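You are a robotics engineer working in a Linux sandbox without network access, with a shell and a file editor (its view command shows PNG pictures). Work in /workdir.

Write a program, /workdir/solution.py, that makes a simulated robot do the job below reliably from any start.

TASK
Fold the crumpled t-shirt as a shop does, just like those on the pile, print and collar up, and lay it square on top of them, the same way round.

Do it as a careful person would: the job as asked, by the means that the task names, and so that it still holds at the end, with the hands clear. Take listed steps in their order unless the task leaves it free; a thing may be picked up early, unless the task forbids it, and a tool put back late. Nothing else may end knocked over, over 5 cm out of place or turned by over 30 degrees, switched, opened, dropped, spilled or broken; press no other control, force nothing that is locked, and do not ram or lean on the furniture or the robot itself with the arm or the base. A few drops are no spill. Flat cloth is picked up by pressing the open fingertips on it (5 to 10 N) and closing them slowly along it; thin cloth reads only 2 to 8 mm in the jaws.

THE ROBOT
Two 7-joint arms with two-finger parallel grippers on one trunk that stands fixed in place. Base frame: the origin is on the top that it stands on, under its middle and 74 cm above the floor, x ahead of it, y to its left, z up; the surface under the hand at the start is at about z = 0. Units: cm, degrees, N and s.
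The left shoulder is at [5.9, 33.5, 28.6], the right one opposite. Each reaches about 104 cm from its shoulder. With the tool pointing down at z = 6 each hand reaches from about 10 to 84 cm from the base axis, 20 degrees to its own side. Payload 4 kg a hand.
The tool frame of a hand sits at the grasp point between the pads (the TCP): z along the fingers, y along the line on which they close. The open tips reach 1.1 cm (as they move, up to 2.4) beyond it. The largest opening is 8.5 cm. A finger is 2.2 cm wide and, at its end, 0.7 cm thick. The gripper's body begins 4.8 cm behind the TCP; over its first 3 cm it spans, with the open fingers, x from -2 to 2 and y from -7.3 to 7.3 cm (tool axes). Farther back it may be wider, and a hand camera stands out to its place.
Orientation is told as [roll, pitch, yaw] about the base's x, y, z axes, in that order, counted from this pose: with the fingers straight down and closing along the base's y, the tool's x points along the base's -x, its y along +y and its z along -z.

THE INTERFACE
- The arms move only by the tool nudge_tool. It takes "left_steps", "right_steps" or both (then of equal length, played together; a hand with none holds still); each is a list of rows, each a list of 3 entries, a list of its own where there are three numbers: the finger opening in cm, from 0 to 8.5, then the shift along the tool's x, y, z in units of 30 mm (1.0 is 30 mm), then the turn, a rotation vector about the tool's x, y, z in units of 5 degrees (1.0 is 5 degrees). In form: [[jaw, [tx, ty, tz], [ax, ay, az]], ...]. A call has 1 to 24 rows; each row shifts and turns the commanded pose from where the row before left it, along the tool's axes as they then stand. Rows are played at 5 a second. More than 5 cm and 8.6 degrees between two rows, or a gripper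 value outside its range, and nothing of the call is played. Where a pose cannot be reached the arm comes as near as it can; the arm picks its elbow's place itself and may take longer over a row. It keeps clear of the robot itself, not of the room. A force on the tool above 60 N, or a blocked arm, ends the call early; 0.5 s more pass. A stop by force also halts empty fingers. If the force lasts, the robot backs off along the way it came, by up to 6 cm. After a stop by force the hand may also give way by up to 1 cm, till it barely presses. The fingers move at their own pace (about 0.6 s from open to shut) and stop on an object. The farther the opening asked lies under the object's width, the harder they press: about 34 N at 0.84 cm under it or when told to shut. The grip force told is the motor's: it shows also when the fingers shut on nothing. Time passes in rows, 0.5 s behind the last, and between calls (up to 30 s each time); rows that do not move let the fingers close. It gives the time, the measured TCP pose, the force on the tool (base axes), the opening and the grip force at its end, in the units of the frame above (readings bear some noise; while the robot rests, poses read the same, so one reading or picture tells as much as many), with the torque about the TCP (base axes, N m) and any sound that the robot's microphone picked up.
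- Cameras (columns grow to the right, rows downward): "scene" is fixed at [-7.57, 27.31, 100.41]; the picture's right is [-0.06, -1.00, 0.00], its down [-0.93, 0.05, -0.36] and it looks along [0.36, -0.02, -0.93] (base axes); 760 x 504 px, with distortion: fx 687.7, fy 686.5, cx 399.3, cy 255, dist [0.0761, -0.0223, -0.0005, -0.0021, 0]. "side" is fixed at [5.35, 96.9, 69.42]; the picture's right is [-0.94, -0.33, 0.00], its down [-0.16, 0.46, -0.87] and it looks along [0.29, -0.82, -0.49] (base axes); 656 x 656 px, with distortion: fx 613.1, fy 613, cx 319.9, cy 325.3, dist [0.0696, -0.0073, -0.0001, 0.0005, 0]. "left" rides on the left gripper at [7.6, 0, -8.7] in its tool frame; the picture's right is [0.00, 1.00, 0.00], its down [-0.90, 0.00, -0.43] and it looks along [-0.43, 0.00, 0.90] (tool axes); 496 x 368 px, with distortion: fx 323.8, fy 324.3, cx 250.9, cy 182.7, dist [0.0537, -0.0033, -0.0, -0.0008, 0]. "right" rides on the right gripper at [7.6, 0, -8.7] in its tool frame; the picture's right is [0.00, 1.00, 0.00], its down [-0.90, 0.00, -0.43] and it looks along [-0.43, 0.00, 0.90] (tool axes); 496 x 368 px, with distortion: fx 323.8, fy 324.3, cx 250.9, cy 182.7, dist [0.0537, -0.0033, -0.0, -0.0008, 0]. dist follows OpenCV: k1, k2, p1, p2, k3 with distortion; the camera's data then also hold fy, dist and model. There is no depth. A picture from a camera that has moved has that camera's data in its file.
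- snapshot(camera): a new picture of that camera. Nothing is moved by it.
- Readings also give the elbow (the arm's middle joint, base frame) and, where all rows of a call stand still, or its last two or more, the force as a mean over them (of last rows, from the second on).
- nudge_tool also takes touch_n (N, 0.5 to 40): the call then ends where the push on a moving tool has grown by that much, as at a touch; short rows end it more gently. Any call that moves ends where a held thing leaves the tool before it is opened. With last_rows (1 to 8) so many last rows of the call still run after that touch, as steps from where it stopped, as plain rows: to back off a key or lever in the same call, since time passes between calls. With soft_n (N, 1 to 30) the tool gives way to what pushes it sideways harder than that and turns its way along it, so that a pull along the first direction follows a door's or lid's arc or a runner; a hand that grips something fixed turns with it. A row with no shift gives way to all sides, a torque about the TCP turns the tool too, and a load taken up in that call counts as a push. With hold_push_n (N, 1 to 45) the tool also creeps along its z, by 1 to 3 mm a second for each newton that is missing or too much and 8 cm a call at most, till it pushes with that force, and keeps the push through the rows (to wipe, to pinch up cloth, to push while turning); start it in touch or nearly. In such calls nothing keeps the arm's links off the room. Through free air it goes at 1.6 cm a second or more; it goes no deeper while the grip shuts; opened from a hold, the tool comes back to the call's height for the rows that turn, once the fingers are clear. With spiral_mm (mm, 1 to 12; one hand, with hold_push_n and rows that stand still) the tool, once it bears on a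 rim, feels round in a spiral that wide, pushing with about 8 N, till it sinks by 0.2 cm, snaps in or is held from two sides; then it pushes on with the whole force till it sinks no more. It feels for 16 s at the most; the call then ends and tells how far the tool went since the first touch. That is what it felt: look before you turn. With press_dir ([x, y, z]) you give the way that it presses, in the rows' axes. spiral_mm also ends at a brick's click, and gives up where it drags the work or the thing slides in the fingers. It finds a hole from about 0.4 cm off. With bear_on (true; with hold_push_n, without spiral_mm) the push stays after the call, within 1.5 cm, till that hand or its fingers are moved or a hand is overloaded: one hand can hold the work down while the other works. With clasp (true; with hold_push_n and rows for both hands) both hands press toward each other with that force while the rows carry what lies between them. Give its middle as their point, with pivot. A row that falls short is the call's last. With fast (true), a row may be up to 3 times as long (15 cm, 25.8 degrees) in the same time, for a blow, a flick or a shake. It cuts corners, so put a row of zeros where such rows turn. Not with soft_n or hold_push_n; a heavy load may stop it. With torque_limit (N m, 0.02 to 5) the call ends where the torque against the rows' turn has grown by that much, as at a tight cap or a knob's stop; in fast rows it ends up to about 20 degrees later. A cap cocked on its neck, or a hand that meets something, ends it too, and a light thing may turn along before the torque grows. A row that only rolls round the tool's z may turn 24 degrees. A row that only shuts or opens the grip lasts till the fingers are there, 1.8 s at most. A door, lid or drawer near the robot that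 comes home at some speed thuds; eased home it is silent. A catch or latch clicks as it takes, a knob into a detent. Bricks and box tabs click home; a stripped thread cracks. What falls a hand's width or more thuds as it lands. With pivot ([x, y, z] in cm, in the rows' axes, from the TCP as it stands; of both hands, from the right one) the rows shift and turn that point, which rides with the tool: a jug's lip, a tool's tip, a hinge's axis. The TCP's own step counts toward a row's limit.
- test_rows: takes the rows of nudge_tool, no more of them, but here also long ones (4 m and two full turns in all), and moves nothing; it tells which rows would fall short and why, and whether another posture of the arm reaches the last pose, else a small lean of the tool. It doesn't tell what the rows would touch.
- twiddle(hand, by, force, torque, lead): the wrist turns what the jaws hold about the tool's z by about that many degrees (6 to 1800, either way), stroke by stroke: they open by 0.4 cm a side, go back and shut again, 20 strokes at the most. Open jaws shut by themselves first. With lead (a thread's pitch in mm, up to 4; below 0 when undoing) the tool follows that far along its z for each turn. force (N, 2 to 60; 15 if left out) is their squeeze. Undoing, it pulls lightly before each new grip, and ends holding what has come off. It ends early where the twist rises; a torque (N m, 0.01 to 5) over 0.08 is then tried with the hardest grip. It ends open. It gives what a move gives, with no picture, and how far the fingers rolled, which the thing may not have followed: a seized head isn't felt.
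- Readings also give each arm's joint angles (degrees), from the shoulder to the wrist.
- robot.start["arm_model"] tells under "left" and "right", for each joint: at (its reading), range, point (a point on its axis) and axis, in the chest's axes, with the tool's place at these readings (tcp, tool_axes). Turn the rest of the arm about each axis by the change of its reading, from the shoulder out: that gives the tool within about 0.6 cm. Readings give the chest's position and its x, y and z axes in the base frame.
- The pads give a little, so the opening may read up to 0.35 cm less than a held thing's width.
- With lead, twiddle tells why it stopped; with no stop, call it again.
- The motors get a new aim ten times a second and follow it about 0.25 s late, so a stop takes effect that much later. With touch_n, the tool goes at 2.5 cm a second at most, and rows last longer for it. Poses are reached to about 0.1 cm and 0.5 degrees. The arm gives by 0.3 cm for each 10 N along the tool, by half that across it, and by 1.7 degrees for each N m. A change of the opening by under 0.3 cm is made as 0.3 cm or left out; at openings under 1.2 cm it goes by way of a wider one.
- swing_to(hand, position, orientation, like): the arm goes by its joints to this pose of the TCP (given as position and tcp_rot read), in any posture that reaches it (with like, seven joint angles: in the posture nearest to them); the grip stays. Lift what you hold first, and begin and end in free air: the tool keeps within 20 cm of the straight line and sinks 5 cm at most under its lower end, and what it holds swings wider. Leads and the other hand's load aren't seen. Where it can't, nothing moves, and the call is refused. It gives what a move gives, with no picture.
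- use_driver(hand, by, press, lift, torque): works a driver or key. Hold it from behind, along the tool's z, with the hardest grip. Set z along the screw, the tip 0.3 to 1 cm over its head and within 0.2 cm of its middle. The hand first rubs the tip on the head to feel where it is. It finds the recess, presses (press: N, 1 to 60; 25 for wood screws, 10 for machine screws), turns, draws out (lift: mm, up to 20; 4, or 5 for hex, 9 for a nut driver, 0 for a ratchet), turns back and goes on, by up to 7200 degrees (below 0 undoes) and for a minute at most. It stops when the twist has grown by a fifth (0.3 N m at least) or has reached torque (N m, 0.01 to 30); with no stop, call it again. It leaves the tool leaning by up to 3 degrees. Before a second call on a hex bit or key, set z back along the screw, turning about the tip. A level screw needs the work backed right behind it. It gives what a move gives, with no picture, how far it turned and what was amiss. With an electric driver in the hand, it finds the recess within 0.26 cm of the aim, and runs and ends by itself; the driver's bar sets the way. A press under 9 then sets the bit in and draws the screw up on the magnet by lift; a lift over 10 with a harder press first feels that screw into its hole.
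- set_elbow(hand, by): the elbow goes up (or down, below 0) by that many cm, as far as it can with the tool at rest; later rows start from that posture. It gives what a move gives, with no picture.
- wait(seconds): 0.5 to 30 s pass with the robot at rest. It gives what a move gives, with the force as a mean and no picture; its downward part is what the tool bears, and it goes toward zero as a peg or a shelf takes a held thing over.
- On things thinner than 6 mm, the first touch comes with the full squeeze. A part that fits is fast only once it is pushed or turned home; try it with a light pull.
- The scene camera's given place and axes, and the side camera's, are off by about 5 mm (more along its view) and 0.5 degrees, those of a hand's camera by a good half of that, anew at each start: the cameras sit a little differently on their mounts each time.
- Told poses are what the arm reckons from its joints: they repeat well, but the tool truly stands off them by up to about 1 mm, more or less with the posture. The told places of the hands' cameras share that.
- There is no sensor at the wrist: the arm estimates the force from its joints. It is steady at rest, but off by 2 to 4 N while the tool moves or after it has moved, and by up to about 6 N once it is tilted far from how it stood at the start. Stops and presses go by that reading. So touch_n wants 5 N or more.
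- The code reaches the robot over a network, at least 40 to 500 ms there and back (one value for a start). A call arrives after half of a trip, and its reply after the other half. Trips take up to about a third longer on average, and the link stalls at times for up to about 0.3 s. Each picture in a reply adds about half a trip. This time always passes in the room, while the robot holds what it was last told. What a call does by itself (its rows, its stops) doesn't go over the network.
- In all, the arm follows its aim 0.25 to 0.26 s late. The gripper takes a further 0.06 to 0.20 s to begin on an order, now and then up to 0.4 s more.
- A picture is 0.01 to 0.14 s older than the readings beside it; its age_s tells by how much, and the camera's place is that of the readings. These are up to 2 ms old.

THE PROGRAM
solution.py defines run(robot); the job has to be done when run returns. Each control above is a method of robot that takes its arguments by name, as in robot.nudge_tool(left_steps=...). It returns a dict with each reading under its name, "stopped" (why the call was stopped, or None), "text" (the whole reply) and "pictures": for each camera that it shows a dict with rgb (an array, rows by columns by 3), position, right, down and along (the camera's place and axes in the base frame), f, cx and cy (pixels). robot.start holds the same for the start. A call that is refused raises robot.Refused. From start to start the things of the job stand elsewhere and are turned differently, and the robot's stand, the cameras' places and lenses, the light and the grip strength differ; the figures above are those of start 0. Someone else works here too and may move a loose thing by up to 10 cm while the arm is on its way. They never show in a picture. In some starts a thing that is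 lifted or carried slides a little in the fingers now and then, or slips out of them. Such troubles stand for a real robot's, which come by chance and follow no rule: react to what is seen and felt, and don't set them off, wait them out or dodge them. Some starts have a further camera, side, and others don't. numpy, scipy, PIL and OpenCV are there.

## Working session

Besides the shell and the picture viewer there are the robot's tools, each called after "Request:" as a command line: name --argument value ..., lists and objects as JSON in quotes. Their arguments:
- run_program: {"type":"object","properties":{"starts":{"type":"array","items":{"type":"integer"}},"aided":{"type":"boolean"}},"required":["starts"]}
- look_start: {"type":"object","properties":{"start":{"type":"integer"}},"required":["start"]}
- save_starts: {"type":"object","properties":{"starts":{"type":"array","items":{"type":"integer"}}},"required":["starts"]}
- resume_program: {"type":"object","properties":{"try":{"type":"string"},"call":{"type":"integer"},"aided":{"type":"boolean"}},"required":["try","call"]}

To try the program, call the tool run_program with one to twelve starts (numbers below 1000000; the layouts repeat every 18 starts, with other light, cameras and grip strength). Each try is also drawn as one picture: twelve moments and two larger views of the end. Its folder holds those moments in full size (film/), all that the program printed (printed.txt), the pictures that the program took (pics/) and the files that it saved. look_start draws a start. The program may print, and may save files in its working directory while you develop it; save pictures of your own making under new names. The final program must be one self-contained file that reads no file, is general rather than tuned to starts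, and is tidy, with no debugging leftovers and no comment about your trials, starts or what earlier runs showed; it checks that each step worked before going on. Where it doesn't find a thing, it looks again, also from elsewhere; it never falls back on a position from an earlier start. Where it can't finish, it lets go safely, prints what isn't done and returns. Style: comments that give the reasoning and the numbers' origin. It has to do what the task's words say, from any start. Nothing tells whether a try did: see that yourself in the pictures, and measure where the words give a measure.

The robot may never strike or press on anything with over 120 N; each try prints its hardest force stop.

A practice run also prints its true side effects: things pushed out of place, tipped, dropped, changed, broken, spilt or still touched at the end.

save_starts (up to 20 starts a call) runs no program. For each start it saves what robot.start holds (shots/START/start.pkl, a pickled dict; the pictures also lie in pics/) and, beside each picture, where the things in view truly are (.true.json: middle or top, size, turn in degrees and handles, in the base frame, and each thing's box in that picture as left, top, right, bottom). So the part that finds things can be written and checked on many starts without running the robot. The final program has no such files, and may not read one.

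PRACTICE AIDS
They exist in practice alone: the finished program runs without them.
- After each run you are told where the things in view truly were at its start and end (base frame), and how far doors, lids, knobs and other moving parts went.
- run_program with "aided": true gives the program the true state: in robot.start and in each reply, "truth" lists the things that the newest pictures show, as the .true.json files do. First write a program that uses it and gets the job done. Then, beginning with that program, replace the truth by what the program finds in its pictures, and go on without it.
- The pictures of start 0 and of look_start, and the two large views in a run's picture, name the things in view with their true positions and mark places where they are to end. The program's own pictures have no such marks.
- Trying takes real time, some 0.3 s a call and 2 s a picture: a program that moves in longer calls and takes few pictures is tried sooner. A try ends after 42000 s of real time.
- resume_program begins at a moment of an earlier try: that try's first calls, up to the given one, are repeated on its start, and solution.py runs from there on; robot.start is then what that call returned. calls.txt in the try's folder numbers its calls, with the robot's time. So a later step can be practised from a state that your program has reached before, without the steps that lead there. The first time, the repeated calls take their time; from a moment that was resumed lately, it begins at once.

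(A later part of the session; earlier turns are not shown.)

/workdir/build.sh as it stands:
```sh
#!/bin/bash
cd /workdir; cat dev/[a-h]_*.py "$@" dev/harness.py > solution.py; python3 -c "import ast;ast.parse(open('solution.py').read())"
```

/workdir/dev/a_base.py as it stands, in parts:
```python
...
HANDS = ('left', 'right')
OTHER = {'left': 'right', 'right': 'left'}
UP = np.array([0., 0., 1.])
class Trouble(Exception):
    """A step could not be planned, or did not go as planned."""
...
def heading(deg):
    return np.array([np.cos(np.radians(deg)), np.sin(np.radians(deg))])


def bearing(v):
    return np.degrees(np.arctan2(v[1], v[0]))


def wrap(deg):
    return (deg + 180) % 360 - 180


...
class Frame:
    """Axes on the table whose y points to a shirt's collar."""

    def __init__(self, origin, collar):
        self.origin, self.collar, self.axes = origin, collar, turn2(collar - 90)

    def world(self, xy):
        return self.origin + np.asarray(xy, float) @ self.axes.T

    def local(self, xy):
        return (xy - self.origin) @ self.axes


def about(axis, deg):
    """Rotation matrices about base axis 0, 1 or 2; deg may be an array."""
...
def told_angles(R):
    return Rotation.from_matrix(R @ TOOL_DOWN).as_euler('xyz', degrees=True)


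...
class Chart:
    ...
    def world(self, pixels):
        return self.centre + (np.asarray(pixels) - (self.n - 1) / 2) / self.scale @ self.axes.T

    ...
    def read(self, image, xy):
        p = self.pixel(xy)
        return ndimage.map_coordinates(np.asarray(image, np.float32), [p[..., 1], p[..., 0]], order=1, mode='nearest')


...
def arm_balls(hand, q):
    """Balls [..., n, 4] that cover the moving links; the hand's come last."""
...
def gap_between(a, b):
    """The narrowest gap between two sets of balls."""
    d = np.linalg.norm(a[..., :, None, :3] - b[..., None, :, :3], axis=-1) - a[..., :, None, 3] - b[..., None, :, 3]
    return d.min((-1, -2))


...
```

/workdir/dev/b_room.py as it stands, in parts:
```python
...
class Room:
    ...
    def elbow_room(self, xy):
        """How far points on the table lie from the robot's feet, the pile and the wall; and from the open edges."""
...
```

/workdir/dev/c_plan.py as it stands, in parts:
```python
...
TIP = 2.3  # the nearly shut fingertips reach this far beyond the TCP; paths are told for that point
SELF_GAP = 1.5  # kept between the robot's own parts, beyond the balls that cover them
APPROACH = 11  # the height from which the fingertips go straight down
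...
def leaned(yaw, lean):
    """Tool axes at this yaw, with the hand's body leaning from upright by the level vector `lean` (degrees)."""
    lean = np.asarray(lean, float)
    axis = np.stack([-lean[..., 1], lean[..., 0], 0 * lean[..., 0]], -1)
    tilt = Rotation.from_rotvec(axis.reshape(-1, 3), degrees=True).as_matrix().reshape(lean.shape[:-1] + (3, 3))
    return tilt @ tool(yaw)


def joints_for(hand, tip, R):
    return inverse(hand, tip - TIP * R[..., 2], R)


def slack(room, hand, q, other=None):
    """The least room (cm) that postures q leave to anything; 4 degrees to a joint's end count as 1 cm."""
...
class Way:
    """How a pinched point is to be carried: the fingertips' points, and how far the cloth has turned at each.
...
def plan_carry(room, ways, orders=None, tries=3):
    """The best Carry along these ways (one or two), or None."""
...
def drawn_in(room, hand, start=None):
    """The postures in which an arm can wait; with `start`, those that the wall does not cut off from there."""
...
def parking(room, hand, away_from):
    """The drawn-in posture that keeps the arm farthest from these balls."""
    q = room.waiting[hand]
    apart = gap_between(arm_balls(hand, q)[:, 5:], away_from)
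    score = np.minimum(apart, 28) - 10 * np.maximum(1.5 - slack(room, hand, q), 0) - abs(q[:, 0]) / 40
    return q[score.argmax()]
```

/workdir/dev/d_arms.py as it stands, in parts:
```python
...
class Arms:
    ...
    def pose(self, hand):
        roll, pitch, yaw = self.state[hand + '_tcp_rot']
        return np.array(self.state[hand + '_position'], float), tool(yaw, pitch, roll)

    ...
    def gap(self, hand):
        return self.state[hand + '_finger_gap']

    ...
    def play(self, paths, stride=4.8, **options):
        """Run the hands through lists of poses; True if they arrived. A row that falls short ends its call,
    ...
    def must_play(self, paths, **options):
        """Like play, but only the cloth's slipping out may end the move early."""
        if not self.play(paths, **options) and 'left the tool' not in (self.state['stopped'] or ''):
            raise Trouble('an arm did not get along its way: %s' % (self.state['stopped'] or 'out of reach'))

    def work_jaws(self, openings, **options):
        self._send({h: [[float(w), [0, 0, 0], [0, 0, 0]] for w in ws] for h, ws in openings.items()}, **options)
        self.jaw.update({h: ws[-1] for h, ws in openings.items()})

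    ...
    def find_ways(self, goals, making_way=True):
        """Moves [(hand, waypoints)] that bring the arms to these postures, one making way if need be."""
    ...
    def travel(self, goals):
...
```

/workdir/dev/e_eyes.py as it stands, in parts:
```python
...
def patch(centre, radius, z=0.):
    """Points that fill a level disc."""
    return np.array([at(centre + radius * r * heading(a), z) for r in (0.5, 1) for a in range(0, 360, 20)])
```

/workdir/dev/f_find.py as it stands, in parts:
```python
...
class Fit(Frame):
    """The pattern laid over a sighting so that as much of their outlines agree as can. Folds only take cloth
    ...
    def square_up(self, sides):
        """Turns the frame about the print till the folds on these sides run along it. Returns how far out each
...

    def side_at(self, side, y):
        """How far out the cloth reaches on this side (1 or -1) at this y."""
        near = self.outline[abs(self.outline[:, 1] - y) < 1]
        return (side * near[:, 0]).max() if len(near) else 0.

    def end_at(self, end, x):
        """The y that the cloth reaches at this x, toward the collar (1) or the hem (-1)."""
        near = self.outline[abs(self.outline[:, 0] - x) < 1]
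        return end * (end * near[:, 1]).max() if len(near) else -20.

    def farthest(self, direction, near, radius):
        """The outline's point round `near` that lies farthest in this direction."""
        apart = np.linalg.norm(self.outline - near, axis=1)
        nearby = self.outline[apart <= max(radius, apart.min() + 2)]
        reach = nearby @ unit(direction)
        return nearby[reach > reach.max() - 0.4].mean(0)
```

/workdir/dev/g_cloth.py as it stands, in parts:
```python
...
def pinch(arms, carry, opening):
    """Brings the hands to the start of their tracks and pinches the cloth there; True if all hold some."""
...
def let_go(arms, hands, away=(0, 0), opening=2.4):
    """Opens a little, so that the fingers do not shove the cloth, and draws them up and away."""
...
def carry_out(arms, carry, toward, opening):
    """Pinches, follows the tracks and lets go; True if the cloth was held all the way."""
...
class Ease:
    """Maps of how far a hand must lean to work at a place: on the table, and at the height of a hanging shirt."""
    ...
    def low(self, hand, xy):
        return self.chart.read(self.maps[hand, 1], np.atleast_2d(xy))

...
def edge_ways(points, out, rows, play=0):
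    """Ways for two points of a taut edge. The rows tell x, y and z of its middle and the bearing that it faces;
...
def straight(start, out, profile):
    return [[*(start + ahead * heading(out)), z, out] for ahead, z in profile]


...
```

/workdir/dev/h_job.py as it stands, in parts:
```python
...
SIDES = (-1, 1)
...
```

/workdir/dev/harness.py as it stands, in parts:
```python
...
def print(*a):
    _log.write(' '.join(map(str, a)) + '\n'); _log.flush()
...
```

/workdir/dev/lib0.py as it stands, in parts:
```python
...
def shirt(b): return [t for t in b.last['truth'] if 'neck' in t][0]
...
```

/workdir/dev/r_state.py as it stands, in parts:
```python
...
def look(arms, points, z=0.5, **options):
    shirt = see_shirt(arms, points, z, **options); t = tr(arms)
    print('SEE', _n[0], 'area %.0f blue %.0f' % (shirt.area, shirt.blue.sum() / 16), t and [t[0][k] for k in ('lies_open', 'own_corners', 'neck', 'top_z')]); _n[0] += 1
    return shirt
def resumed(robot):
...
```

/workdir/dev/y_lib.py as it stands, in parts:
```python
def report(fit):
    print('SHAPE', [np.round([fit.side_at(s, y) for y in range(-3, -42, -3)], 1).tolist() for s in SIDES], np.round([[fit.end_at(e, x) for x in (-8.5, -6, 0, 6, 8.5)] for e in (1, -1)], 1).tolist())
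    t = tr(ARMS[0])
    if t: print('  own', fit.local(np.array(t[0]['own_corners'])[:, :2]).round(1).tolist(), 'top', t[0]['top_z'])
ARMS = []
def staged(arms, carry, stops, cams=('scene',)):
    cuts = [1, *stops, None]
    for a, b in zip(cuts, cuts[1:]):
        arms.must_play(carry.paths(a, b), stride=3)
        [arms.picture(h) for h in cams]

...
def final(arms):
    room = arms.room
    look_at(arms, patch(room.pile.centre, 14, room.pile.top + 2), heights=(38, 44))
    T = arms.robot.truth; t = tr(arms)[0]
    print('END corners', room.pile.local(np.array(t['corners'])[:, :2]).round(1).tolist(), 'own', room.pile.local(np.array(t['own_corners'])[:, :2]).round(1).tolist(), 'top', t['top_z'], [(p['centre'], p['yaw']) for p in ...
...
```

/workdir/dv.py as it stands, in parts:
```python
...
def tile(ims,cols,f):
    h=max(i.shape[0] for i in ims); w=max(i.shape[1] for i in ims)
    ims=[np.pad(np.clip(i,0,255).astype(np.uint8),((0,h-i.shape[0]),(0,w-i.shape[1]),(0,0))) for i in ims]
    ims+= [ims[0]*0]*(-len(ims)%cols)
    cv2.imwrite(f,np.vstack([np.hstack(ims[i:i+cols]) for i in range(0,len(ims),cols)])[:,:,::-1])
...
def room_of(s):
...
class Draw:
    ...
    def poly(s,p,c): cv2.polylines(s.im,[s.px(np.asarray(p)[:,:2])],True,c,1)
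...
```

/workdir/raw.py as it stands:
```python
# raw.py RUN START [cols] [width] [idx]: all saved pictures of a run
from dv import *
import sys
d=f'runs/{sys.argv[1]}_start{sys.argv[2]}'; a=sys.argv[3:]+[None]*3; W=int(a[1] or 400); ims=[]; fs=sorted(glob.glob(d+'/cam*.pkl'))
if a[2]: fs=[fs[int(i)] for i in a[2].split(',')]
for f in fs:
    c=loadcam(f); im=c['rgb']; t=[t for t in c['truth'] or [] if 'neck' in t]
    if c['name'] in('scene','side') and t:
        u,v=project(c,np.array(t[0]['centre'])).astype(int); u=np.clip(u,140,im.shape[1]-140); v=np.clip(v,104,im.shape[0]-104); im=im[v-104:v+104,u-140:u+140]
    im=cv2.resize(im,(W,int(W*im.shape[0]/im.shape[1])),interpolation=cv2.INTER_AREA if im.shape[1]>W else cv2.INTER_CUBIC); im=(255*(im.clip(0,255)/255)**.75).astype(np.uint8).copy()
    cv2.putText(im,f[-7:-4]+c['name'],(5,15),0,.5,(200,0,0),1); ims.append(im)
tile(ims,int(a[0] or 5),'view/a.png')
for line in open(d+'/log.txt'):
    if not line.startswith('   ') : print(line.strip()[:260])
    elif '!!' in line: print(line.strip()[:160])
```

View /workdir/view/a.png

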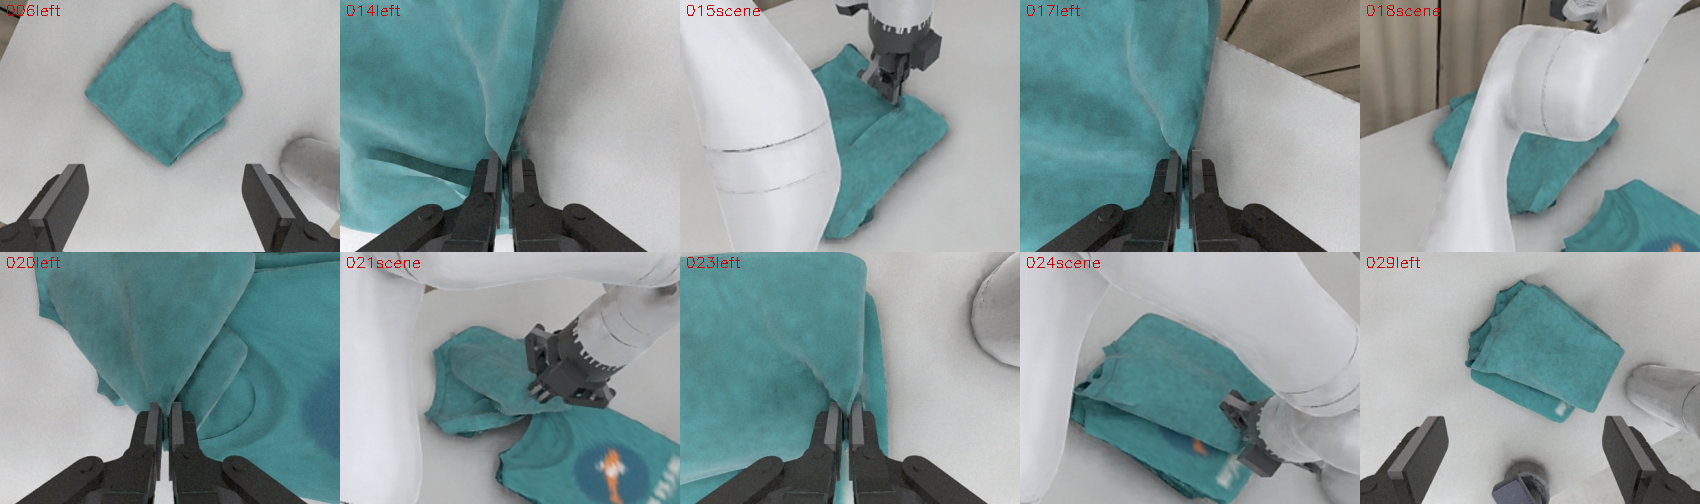

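```bash
cd /workdir
cat > t_c2.py <<'E'
from dv import *
for s in range(18):
    room,t=room_of(s); p=room.pile; n,o=room.sides[room.back]; c=heading(p.collar)
    d=[(o+1-p.world((x,11.45))@n)/(c@n) for x in (-9.5,0,9.5)]
    print(s,np.round(d,1),'angle to wall %.0f'%wrap(p.collar-bearing(n)))
E
python3 t_c2.py; python3 - <<'E'
import pickle
print(pickle.load(open('/workdir/tables.pkl','rb')))
E
```

```text
0 [25.2 28.3 31.4] angle to wall -18
1 [42.2 48.5 54.8] angle to wall -34
2 [34.5 35.  35.5] angle to wall -3
3 [37.7 31.3 24.8] angle to wall 34
4 [26.8 29.3 31.9] angle to wall -15
5 [22.1 23.3 24.4] angle to wall -7
6 [29.9 26.6 23.3] angle to wall 19
7 [24.8 31.3 37.7] angle to wall -34
8 [33.  27.6 22.3] angle to wall 30
9 [28.7 26.4 24. ] angle to wall 14
10 [42.8 39.6 36.5] angle to wall 18
11 [32.7 28.7 24.6] angle to wall 23
12 [27.3 25.8 24.3] angle to wall 9
13 [37.7 35.9 34. ] angle to wall 11
14 [26.3 29.  31.7] angle to wall -16
15 [36.4 39.4 42.5] angle to wall -18
16 [38.7 32.4 26.1] angle to wall 34
17 [34.6 30.  25.3] angle to wall 26
{0: (np.float64(0.0), array([-11., -44.]), array([57., 77.])), 1: (np.float64(44.0), array([-23., -94.]), array([44., 30.])), 2: (np.float64(0.0), array([ -6., -87.]), array([61., 41.])), 3: (np.float64(0.0), array([ -5., -66.]), array([63., 63.])), 4: (np.float64(0.0), array([-10., -81.]), array([56., 45.])), 5: (np.float64(0.0), array([ -5., -54.]), array([62., 73.])), 6: (np.float64(1.0), array([ -4., -75.]), array([61., 49.])), 7: (np.float64(0.0), array([ -5., -56.]), array([62., 72.])), 8: (np.float64(45.0), array([-25., -90.]), array([42., 36.])), 9: (np.float64(0.0), array([ -4., -86.]), array([62., 41.])), 10: (np.float64(45.0), array([-25., -96.]), array([42., 30.])), 11: (np.float64(45.0), array([-25., -96.]),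 array([42., 29.])), 12: (np.float64(0.0), array([ -5., -64.]), array([62., 59.])), 13: (np.float64(45.0), array([-25., -93.]), array([41., 30.])), 14: (np.float64(0.0), array([-37., -42.]), array([30., 81.])), 15: (np.float64(0.0), array([ -4., -86.]), array([62., 41.])), 16: (np.float64(44.5), array([-29., -85.]), array([30., 40.])), 17: (np.float64(-1.0), array([ -5., -53.]), array([62., 72.]))}
```

```bash
cd /workdir && cat > dev/g_packet.py <<'E'


# ---------------------------------------------------------------- the folded shirt

class Packet(Frame):
    """The folded shirt, from its middle. Its direction is the mean of what its print, its sides and its fold tell."""

    def __init__(self, shirt):
        disc_middle, collar, _ = shirt.print
        for _ in range(3):
            super().__init__(disc_middle, collar)
            self.outline = self.local(shirt.outline)
            ys, xs = np.arange(-6, 10, 1.5), np.arange(-6, 6.1, 1.5)
            left, right = (np.array([self.side_at(s, y) for y in ys]) for s in SIDES)
            fold = np.array([self.end_at(-1, x) for x in xs])
            slants = -np.polyfit(ys, (right - left) / 2, 1)[0], np.polyfit(xs, fold, 1)[0]
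            collar += (2 * np.degrees(slants[0]) + np.degrees(slants[1]) + wrap(shirt.print[1] - collar)) / 4
        top = np.percentile(self.outline[:, 1], 99)
        self.size = np.array([(left + right).mean(), top - fold.mean()])
        super().__init__(self.world(((right - left).mean() / 2, (top + fold.mean()) / 2)), self.collar)
        self.outline = self.local(shirt.outline)


FOOTPRINT = np.array([(x, y) for x in (-9.5, -5, 0, 5, 9.5) for y in (-11, -5, 0, 5, 10.5)])


def sliding_course(room, start, goal):
    """Poses (x, y, collar) that lead the folded shirt from one frame to another, round the robot's feet and the
    pile. Two poses on the way are drawn at random, ever nearer to the best ones so far."""
    random, t = np.random.default_rng(0), np.linspace(0, 3, 25)
    ends = np.array([[*start.origin, start.collar], [*goal.origin, start.collar + wrap(goal.collar - start.collar)]])
    blend = np.maximum(1 - abs(t[:, None] - np.arange(4)), 0)
    best = np.linspace(*ends, 4)
    for spread in (1, 1, 0.5, 0.3, 0.15, 0.08, 0.04):
        keys = np.tile(best, (400, 1, 1))
        keys[1:, 1:3] += random.normal(size=(399, 2, 3)) * (22, 22, 40) * spread
        poses = blend @ keys
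        feet = poses[..., None, :2] + FOOTPRINT @ np.swapaxes(about(2, poses[..., 2] - 90)[..., :2, :2], -1, -2)
        blocked, edge = room.elbow_room(feet)
        awkward = np.minimum(*(room.ease.low(h, poses[..., :2]) for h in HANDS))
        steps = np.linalg.norm(np.diff(poses, axis=1) * (1, 1, 0.15), axis=-1)
        toll = 1 + (np.maximum(2 - blocked, 0) ** 2).sum(-1) + 0.3 * (np.maximum(1 - edge, 0) ** 2).sum(-1) + awkward / 3
        best = keys[(steps * toll[:, 1:] + steps ** 2 / 10).sum(1).argmin()]
    return blend @ best


def slide(arms, poses):
    """Presses two open fingertips on the middle of the folded shirt and takes it along these poses, as far as
    one hand can go. Cloth clings to cloth and to the pads better than to the table, so it moves as one piece."""
    room, options = arms.room, []
    offset, pitch = np.array(list(itertools.product(range(0, 360, 15), range(-40, 41, 10)))).T
    yaws = poses[:, 2] + offset[:, None]
    R = leaned(yaws, np.moveaxis(heading(yaws), 0, -1) * pitch[:, None, None])
    tips = np.c_[poses[:, :2], np.zeros(len(poses))]
    for hand in HANDS:
        q, above = (joints_for(hand, tips + z * UP, R) for z in (0.5, APPROACH))
        room_left = np.minimum(slack(room, hand, q), slack(room, hand, above))
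        room_left[:, 1:][abs(np.diff(q, axis=1)).max(-1) > 60] = -1
        count = np.cumprod(room_left > 0.4, axis=1).sum(1)
        for i in np.flatnonzero(count > 3):
            cost = len(poses) - count[i] + (pitch[i] / 25) ** 2 + max(2 - room_left[i, :count[i]].min(), 0) ** 2
            options.append((cost, hand, R[i, :count[i]], q[i, :count[i]], above[i, 0]))
    for _, hand, R, q, first in sorted(options, key=lambda o: o[0])[:40]:
        balls = arm_balls(hand, q)
        goals = {hand: first, OTHER[hand]: parking(room, OTHER[hand], balls[::2, 5::2].reshape(-1, 4))}
        if gap_between(balls, arm_balls(OTHER[hand], goals[OTHER[hand]])).min() > SELF_GAP and arms.find_ways(goals) is not None:
            break
    else:
        raise Trouble('no hand can slide the folded shirt')
    note('SLIDE', hand, len(R), told_angles(R[0]).round(), poses[[0, 8, 16, 24]].round().tolist())  #DBG
    arms.travel(goals)
    arms.jaw[hand] = 8.5
    path = [(tip + 0.5 * UP - TIP * axes[:, 2], axes) for tip, axes in zip(tips, R)]
    arms.must_play({hand: [(path[0][0] + 3 * UP, R[0]), path[0]]})
    arms.work_jaws({hand: [8.5] * 5}, hold_push_n=6)
    pressed = arms.pose(hand)[0] - path[0][0]
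    arms.play({hand: [(p + pressed, axes) for p, axes in path[1:]]}, stride=2.5, hold_push_n=6)
    p, axes = arms.pose(hand)
    arms.play({hand: [(p + 3 * UP, axes), (p + (APPROACH + 1) * UP, axes)]})
E
python3 - <<'E'
import re
p='/workdir/dev/f_find.py'; s=open(p).read()
a=s.index("    def side_at(self, side, y):"); b=s.index("    def farthest(self")
meth=s[a:b]; s=s[:a].rstrip()+'\n'; open(p,'w').write(s)
p='/workdir/dev/a_base.py'; s=open(p).read()
s=s.replace('''        return (xy - self.origin) @ self.axes

''','''        return (xy - self.origin) @ self.axes

'''+meth.rstrip()+'\n\n',1).replace('"""Axes on the table whose y points to a shirt\'s collar."""','"""Axes on the table whose y points to a shirt\'s collar; `outline` is the shirt\'s, in these axes."""\n    outline = None')
open(p,'w').write(s)
E
grep -n "farthest" dev/*.py | head
cat > dev/y5.py <<'E'

def see_packet(arms, near):
    s = look(arms, patch(near, 15), 2., heights=(38, 44)); k = Packet(s)
    print('PACKET', k.origin.round(1), round(k.collar, 1), k.size.round(1), 'print', s.print[1], 'in pile frame', arms.room.pile.local(k.origin).round(1), round(wrap(k.collar - arms.room.pile.collar), 1))
    print('  widths', [round(k.side_at(1, y) + k.side_at(-1, y), 1) for y in range(8, -10, -2)])
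    t = tr(arms)
    if t: print('  own', k.local(np.array(t[0]['own_corners'])[:, :2]).round(1).tolist(), 'top', t[0]['top_z'])
    return k
def climb(arms, k, prof, stops, inset=2.6, opening=4.5):
    room = arms.room; pile = room.pile; out = k.collar + 180; fin = out + wrap(pile.collar - k.collar)
    p = k.world((0, inset - k.size[1] / 2)); n = heading(out)
    rows = [[*p, .8, out], [*(p - .5 * n), 4, out], [*(p - .5 * n), 8, out], [*(p + n), 12, out]] + [[*pile.world((0, y)), pile.top + z, fin] for y, z in prof]
    rows = np.array(rows); wish = np.interp(np.arange(len(rows)), (len(rows) - 5, len(rows) - 2), (0, 22))[:, None] * n
    carry = plan_carry(room, [Way(rows[:, :3], rows[:, 3] - out, out, 0, wish)], tries=6)
    print('PLAN', carry.hands, carry.strain, carry.slack, carry.tracks[0].leans.round().tolist())
    print(pinch(arms, carry, opening))
    staged(arms, carry, stops, ('scene',) + tuple(carry.hands))
    let_go(arms, carry.hands, heading(fin))
    final(arms)
def run(robot):
    room, arms = resumed(robot); ARMS.append(arms); pile = room.pile
    fit = Fit(look(arms, patch(np.array([35., 20]), 22), 0.8)); folds = fit.square_up(SIDES); report(fit)
    middle = (folds[1].mean() - folds[-1].mean()) / 2
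    pts = fit.world([(middle - 6.8, -22), (middle + 6.8, -22)]); out = fit.collar + 180
    carry = plan_carry(room, edge_ways(pts, out, straight(pts.mean(0), out, [(0, .7), (-1.5, 3.5), (-6, 9), (-11, 14.5), (-5, 14.5), (0, 10), (3, 5), (4.5, 2.5), (4.5, 1.8)])), tries=5)
    print(carry_out(arms, carry, out, 4.))
    k = see_packet(arms, fit.world((0, -14)))
    for _ in range(3):
        goal = Frame(pile.world((0, 11.45 + 3 + k.size[1] / 2)), pile.collar)
        if np.linalg.norm(goal.origin - k.origin) < 1.2 and abs(wrap(goal.collar - k.collar)) < 4: break
        slide(arms, sliding_course(room, k, goal))
        k = see_packet(arms, goal.origin)
    climb(arms, k, [(8, 8), (2, 7), (-4, 5), (-9.2, 2.8), (-9.2, 2)], (4, 5, 6, 7))
E
cat > t_s.py <<'E'
from dv import *
def note(*a): print(*a)
ims=[]
for s,st in ((17,(36,22,79)),(15,(35,5,90)),(14,(18,15,0)),(14,(-20,5,90)),(5,(35,20,180)),(8,(20,-5,135))):
    room,_=room_of(s); room.waiting={h:drawn_in(room,h) for h in HANDS}; room.ease=Ease(room); p=room.pile; t0=time.time()
    P=sliding_course(room,Frame(np.array(st[:2],float),st[2]),Frame(p.world((0,25.7)),p.collar)); print(time.time()-t0)
    d=Draw(room,str(s))
    for q in P[::2]: d.poly(Frame(q[:2],q[2]).world([(-9.5,-11),(9.5,-11),(9.5,10.5),(-9.5,10.5)]),(200,0,0))
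    ims.append(d.im)
tile(ims,3,'view/a.png')
E
python3 t_s.py
```

```text
dev/c_plan.py:233:    """The drawn-in posture that keeps the arm farthest from these balls."""
0.4078176021575928
0.34671449661254883
0.3921513557434082
0.37311315536499023
0.39018917083740234
0.3517787456512451
```

View /workdir/view/a.png

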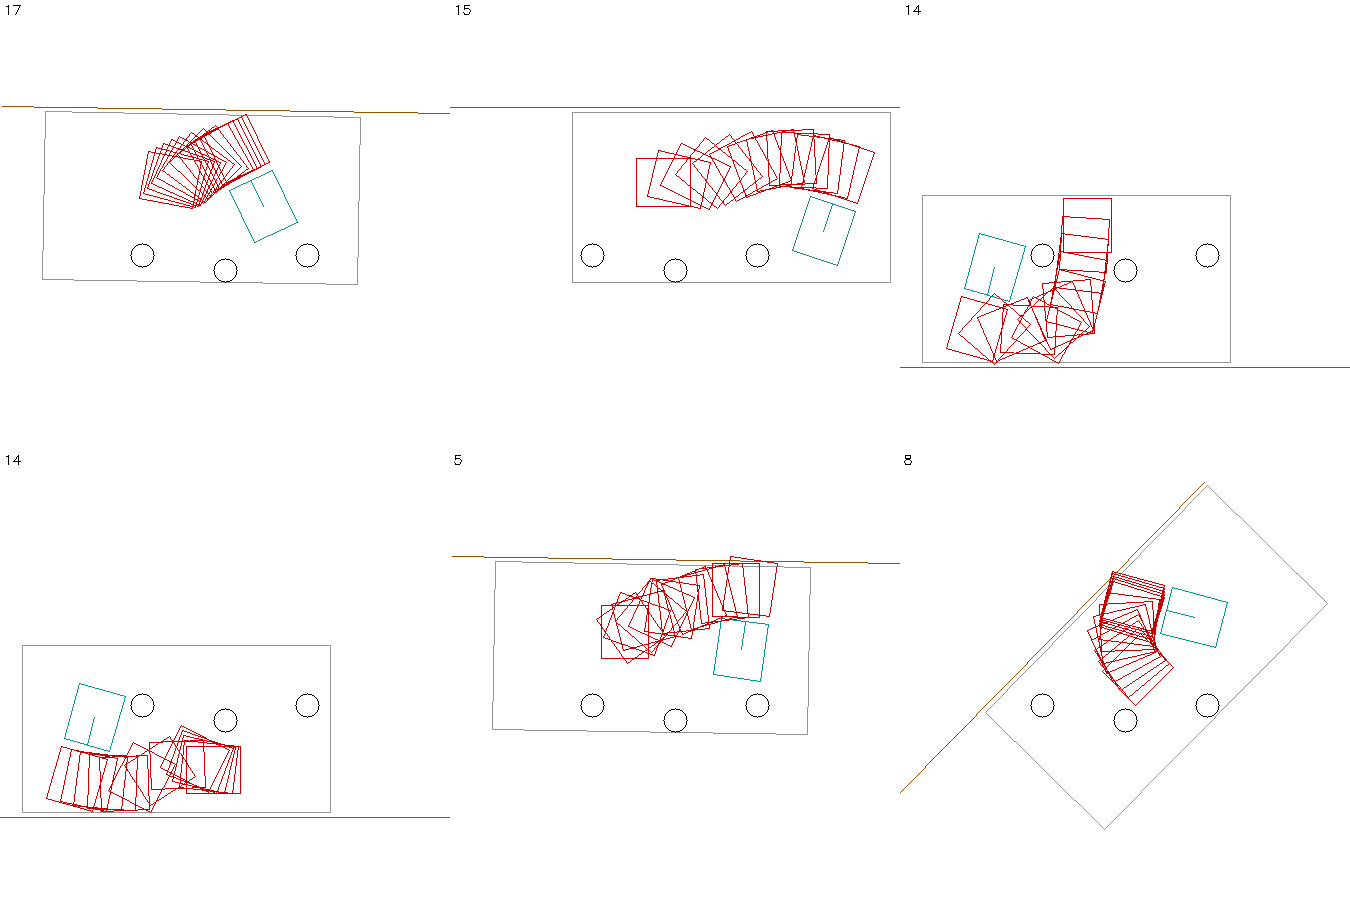

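```bash
cd /workdir && ./build.sh dev/r_state.py dev/y_lib.py dev/y5.py && ls runs | tail -3
```

```text
018_start17
019_start17
020_start17
```

Request:
resume_program --try "016_start17" --call 75 --aided true

```text
start 17: the program ran to its end; ended at 339 s after 48 calls; force stops 0; side effects: none; picture: runs/021_start17/film.png
truly, at the start (base frame, cm): teal t-shirt middle [15.7, 9.0, 2.6], its own corners (two of the hem, then the upper outer ends) [[17.4, 8.0, 0.1], [15.0, 14.3, 0.1], [13.5, 18.2, 0.5], [21.0, 0.6, 0.1]], the middle of its top edge [17.6, 20.3, 0.1], 24% lying open; folded teal t-shirt middle [25.5, -15.4, 5.2], turned -65.0 degrees; folded teal t-shirt middle [25.4, -15.9, 3.1], turned -64.0 degrees; folded teal t-shirt middle [26.2, -16.1, 1.0], turned -67.0 degrees
truly, at the end (base frame, cm): teal t-shirt middle [24.0, -15.9, 7.8], its own corners (two of the hem, then the upper outer ends) [[30.8, -7.6, 6.9], [33.2, -17.1, 7.1], [28.1, -12.0, 7.6], [29.5, -15.9, 8.0]], the middle of its top edge [32.6, -12.5, 6.5], 26% lying open; folded teal t-shirt middle [21.4, -17.1, 5.2], turned -67.0 degrees; folded teal t-shirt middle [25.4, -15.9, 3.1], turned -64.0 degrees; folded teal t-shirt middle [26.2, -16.1, 1.0], turned -67.0 degrees
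```

```bash
cd /workdir && R=$(ls runs | tail -1 | cut -c1-3); echo $R; python3 raw.py $R 17 5 360; grep "own\|widths" runs/${R}_start17/log.txt
```

```text
021
SEE 0 area 782 blue 37 [0.54, [[24.9, 2.4, 0.2], [37.3, 1.2, 0.2], [35.4, 33.5, 0.1], [40.6, 33.0, 0.6]], [41.8, 40.4, 0.2], 3.2]
SHAPE [[9.6, 9.5, 9.7, 9.6, 9.5, 9.4, 9.5, 9.5, 9.5, 9.6, 9.8, 10.0, 9.7], [9.4, 9.6, 9.7, 9.5, 9.0, 8.9, 9.0, 9.3, 9.6, 9.6, 9.6, 10.0, 9.7]] [[-1.1, 0.1, -1.1, -0.2, -1.5], [-42.5, -42.5, -42.1, -41.5, -41.1]]
own [[-5.9, -41.7], [6.4, -39.7], [-3.7, -9.0], [1.5, -8.2]] top 3.2
True
SEE 1 area 420 blue 40 [0.31, [[29.9, 21.9, 0.1], [41.4, 19.5, 0.1], [35.5, 27.7, 0.1], [39.6, 27.7, 0.8]], [39.4, 34.2, 0.2], 4.1]
PACKET [36.5 25.1] 76.6 [20.7 21.7] print 79 in pile frame [-32.   27.1] 51.6
widths [np.float64(21.1), np.float64(21.2), np.float64(21.3), np.float64(21.3), np.float64(21.0), np.float64(20.6), np.float64(20.1), np.float64(19.6), np.float64(19.2)]
own [[-5.7, -4.6], [6.0, -4.3], [-1.6, 2.3], [2.4, 3.3]] top 4.1
SLIDE right 25 [  0.   0. 122.] [[37.0, 25.0, 77.0], [41.0, 15.0, 59.0], [45.0, 4.0, 34.0], [48.0, -5.0, 25.0]]
SEE 2 area 415 blue 35 [0.31, [[41.6, -0.9, 0.1], [47.3, -11.0, 0.1], [50.1, -1.4, 0.1], [52.4, -4.8, 0.5]], [57.4, -0.5, 0.2], 4.0]
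PACKET [48.6 -4.7] 25.9 [20.5 21.6] print 28 in pile frame [ 0.  25.4] 0.9
widths [np.float64(21.0), np.float64(21.3), np.float64(21.1), np.float64(21.0), np.float64(20.7), np.float64(20.2), np.float64(20.0), np.float64(19.5), np.float64(18.9)]
own [[-6.4, -4.6], [5.1, -3.9], [-2.3, 2.8], [1.8, 3.4]] top 4.0
PLAN ['left'] 1.0874227023639966 0.9936367511528839 [[0.0, 0.0], [0.0, 0.0], [0.0, 0.0], [0.0, 0.0], [0.0, 0.0], [0.0, 0.0], [0.0, 0.0], [0.0, 0.0], [0.0, 0.0]]
True
END corners [[-9.2, 8.2], [-9.4, -10.4], [7.8, -10.3], [10.1, 7.2]] own [[-4.8, 8.1], [4.8, 6.3], [-2.0, 3.8], [2.1, 3.4]] top 10.9 [([21.4, -17.1, 5.2], -67.0), ([25.4, -15.9, 3.1], -64.0), ([26.2, -16.1, 1.0], -67.0)]
  own [[-5.9, -41.7], [6.4, -39.7], [-3.7, -9.0], [1.5, -8.2]] top 3.2
  widths [np.float64(21.1), np.float64(21.2), np.float64(21.3), np.float64(21.3), np.float64(21.0), np.float64(20.6), np.float64(20.1), np.float64(19.6), np.float64(19.2)]
  own [[-5.7, -4.6], [6.0, -4.3], [-1.6, 2.3], [2.4, 3.3]] top 4.1
  widths [np.float64(21.0), np.float64(21.3), np.float64(21.1), np.float64(21.0), np.float64(20.7), np.float64(20.2), np.float64(20.0), np.float64(19.5), np.float64(18.9)]
  own [[-6.4, -4.6], [5.1, -3.9], [-2.3, 2.8], [1.8, 3.4]] top 4.0
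END corners [[-9.2, 8.2], [-9.4, -10.4], [7.8, -10.3], [10.1, 7.2]] own [[-4.8, 8.1], [4.8, 6.3], [-2.0, 3.8], [2.1, 3.4]] top 10.9 [([21.4, -17.1, 5.2], -67.0), ([25.4, -15.9, 3.1], -64.0), ([26.2, -16.1, 1.0], -67.0)]
```

View /workdir/view/a.png

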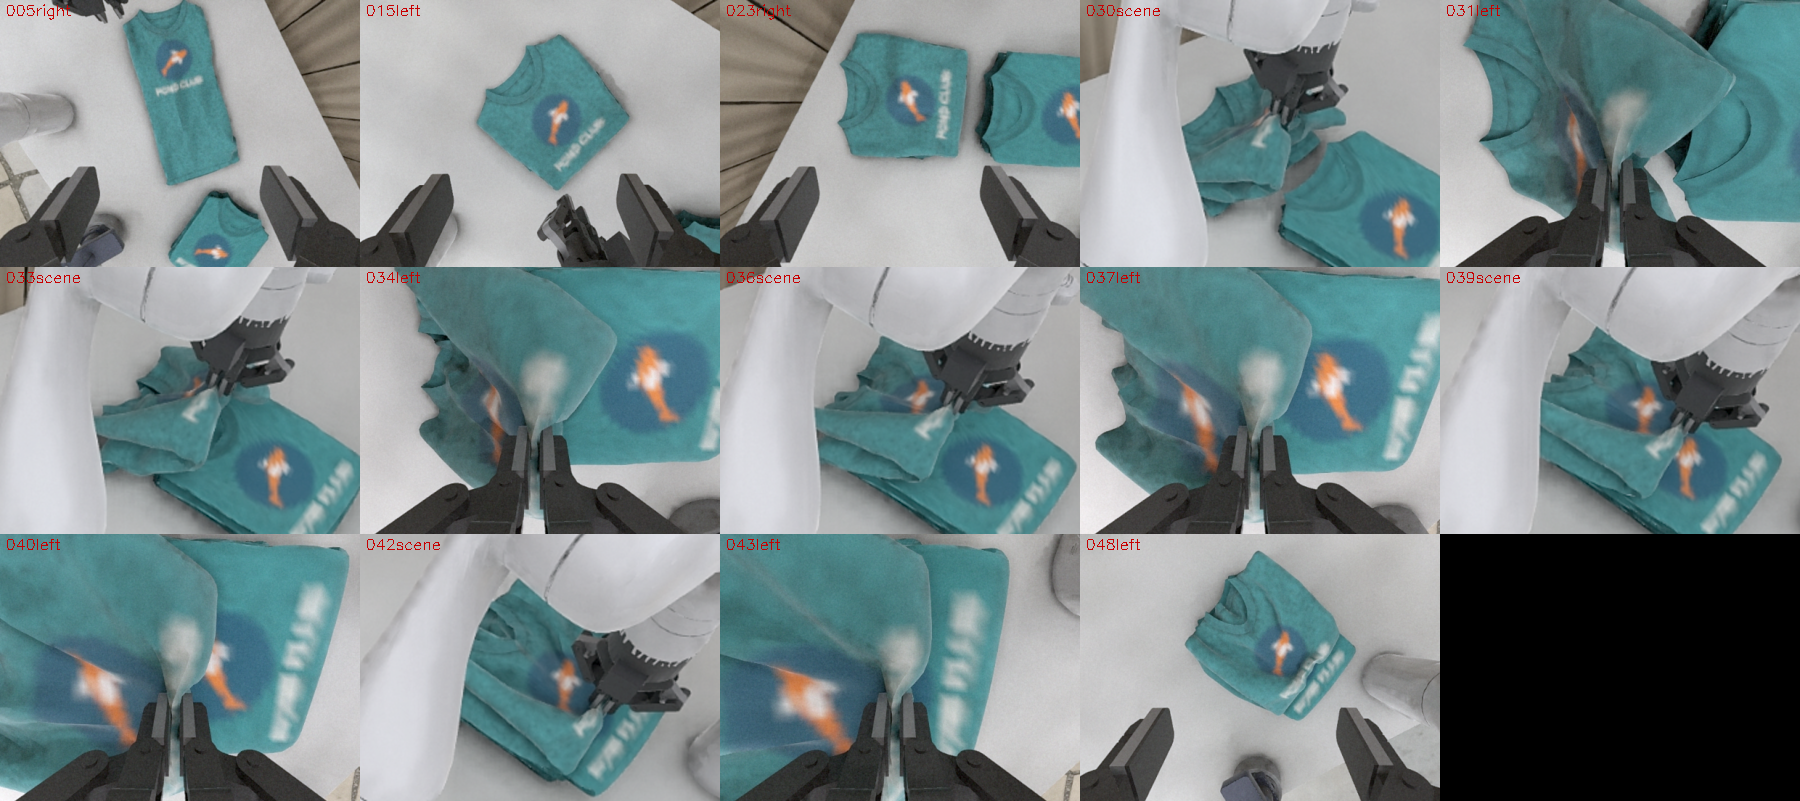

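```bash
cd /workdir
sed -n '72,104p' runs/021_start17/calls.txt | cut -c1-110
python3 - <<'E'
s=open('/workdir/dev/y5.py').read()
head=s[:s.index('def climb')]
open('/workdir/dev/y6.py','w').write(head+'''def climb2(arms, k, prof, stops, inset=2.6, opening=4.5):
    room = arms.room; pile = room.pile; out = k.collar + 180; fin = out + wrap(pile.collar - k.collar)
    pts = k.world([(s * 6.8, inset - k.size[1] / 2) for s in SIDES]); p = pts.mean(0); n = heading(out)
    rows = [[*p, .8, out], [*(p - .5 * n), 4, out], [*(p - .5 * n), 8, out], [*(p + n), 12, out]] + [[*pile.world((0, y)), pile.top + z, fin] for y, z in prof]
    carry = plan_carry(room, edge_ways(pts, out, rows), tries=6)
    print('PLAN', carry.hands, carry.strain, carry.slack, [t.leans[[0, -1]].round().tolist() for t in carry.tracks])
    print(pinch(arms, carry, opening), [arms.gap(h) for h in HANDS])
    staged(arms, carry, stops, ('scene',) + tuple(carry.hands[:1]))
    let_go(arms, carry.hands, heading(fin))
    final(arms)
def run(robot):
    room, arms = resumed(robot); ARMS.append(arms); pile = room.pile
    k = see_packet(arms, pile.world((0, 25.5)))
    climb2(arms, k, [(10, 9), (4, 11), (-2, 12.5), (-6, 9.5), (-8.5, 5), (-9.2, 2.8), (-9.2, 2)], (5, 7, 8))
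''')
E
./build.sh dev/r_state.py dev/y_lib.py dev/y6.py
```

```text
72 232.4 s nudge_tool
73 235.4 s swing_to
74 236.8 s nudge_tool
75 236.9 s snapshot
76 237.1 s snapshot
77 237.3 s snapshot
78 238.4 s wait
79 244.4 s swing_to
80 244.5 s snapshot
81 251.8 s swing_to
82 254.6 s swing_to
83 256.4 s nudge_tool
84 263.9 s nudge_tool
85 268.0 s nudge_tool
86 269.4 s nudge_tool
87 270.7 s nudge_tool
88 273.9 s swing_to
89 275.3 s nudge_tool
90 275.4 s snapshot
91 281.5 s swing_to
92 293.2 s swing_to
93 294.4 s nudge_tool
94 296.0 s nudge_tool
95 301.4 s nudge_tool
96 302.6 s nudge_tool
97 305.7 s swing_to
98 305.8 s snapshot
99 312.6 s swing_to
100 315.9 s swing_to
101 319.1 s swing_to
102 320.2 s nudge_tool
103 323.8 s nudge_tool
104 325.6 s nudge_tool
```

Request:
resume_program --try "021_start17" --call 98 --aided true

```text
start 17: the program ran to its end; ended at 345 s after 27 calls; force stops 0; side effects: none; picture: runs/022_start17/film.png
truly, at the start (base frame, cm): teal t-shirt middle [15.7, 9.0, 2.6], its own corners (two of the hem, then the upper outer ends) [[17.4, 8.0, 0.1], [15.0, 14.3, 0.1], [13.5, 18.2, 0.5], [21.0, 0.6, 0.1]], the middle of its top edge [17.6, 20.3, 0.1], 24% lying open; folded teal t-shirt middle [25.5, -15.4, 5.2], turned -65.0 degrees; folded teal t-shirt middle [25.4, -15.9, 3.1], turned -64.0 degrees; folded teal t-shirt middle [26.2, -16.1, 1.0], turned -67.0 degrees
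truly, at the end (base frame, cm): teal t-shirt middle [22.5, -17.0, 7.3], its own corners (two of the hem, then the upper outer ends) [[29.3, -9.1, 7.1], [34.2, -21.0, 7.3], [26.9, -14.2, 6.8], [26.5, -16.8, 7.1]], the middle of its top edge [31.9, -13.0, 7.0], 29% lying open; folded teal t-shirt middle [25.5, -15.4, 5.2], turned -65.0 degrees; folded teal t-shirt middle [25.4, -15.9, 3.1], turned -64.0 degrees; folded teal t-shirt middle [26.2, -16.1, 1.0], turned -67.0 degrees
```

```bash
cd /workdir && R=$(ls runs | tail -1 | cut -c1-3); echo $R; python3 raw.py $R 17 4 450 | sed 's/np.float64//g'
```

```text
022
SEE 0 area 415 blue 37 [0.31, [[41.6, -0.9, 0.1], [47.3, -11.0, 0.1], [50.1, -1.4, 0.1], [52.4, -4.8, 0.5]], [57.4, -0.5, 0.2], 4.0]
PACKET [48.6 -4.7] 26.3 [20.5 21.6] print 29 in pile frame [ 0.  25.4] 1.3
widths [(21.1), (21.2), (21.1), (21.1), (20.7), (20.3), (20.0), (19.5), (18.9)]
own [[-6.5, -4.6], [5.1, -3.9], [-2.3, 2.8], [1.8, 3.4]] top 4.0
PLAN ['left', 'right'] 4.592301050631919 0.84692595450311 [[[-4.0, 7.0], [-18.0, 0.0]], [[7.0, -14.0], [18.0, 0.0]]]
True [0.72, 0.8]
END corners [[-10.3, 6.5], [-9.8, -11.4], [9.5, -12.5], [12.1, 4.4]] own [[-4.1, 6.1], [8.8, 5.5], [-0.5, 1.8], [1.7, 0.3]] top 10.2 [([25.5, -15.4, 5.2], -65.0), ([25.4, -15.9, 3.1], -64.0), ([26.2, -16.1, 1.0], -67.0)]
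```

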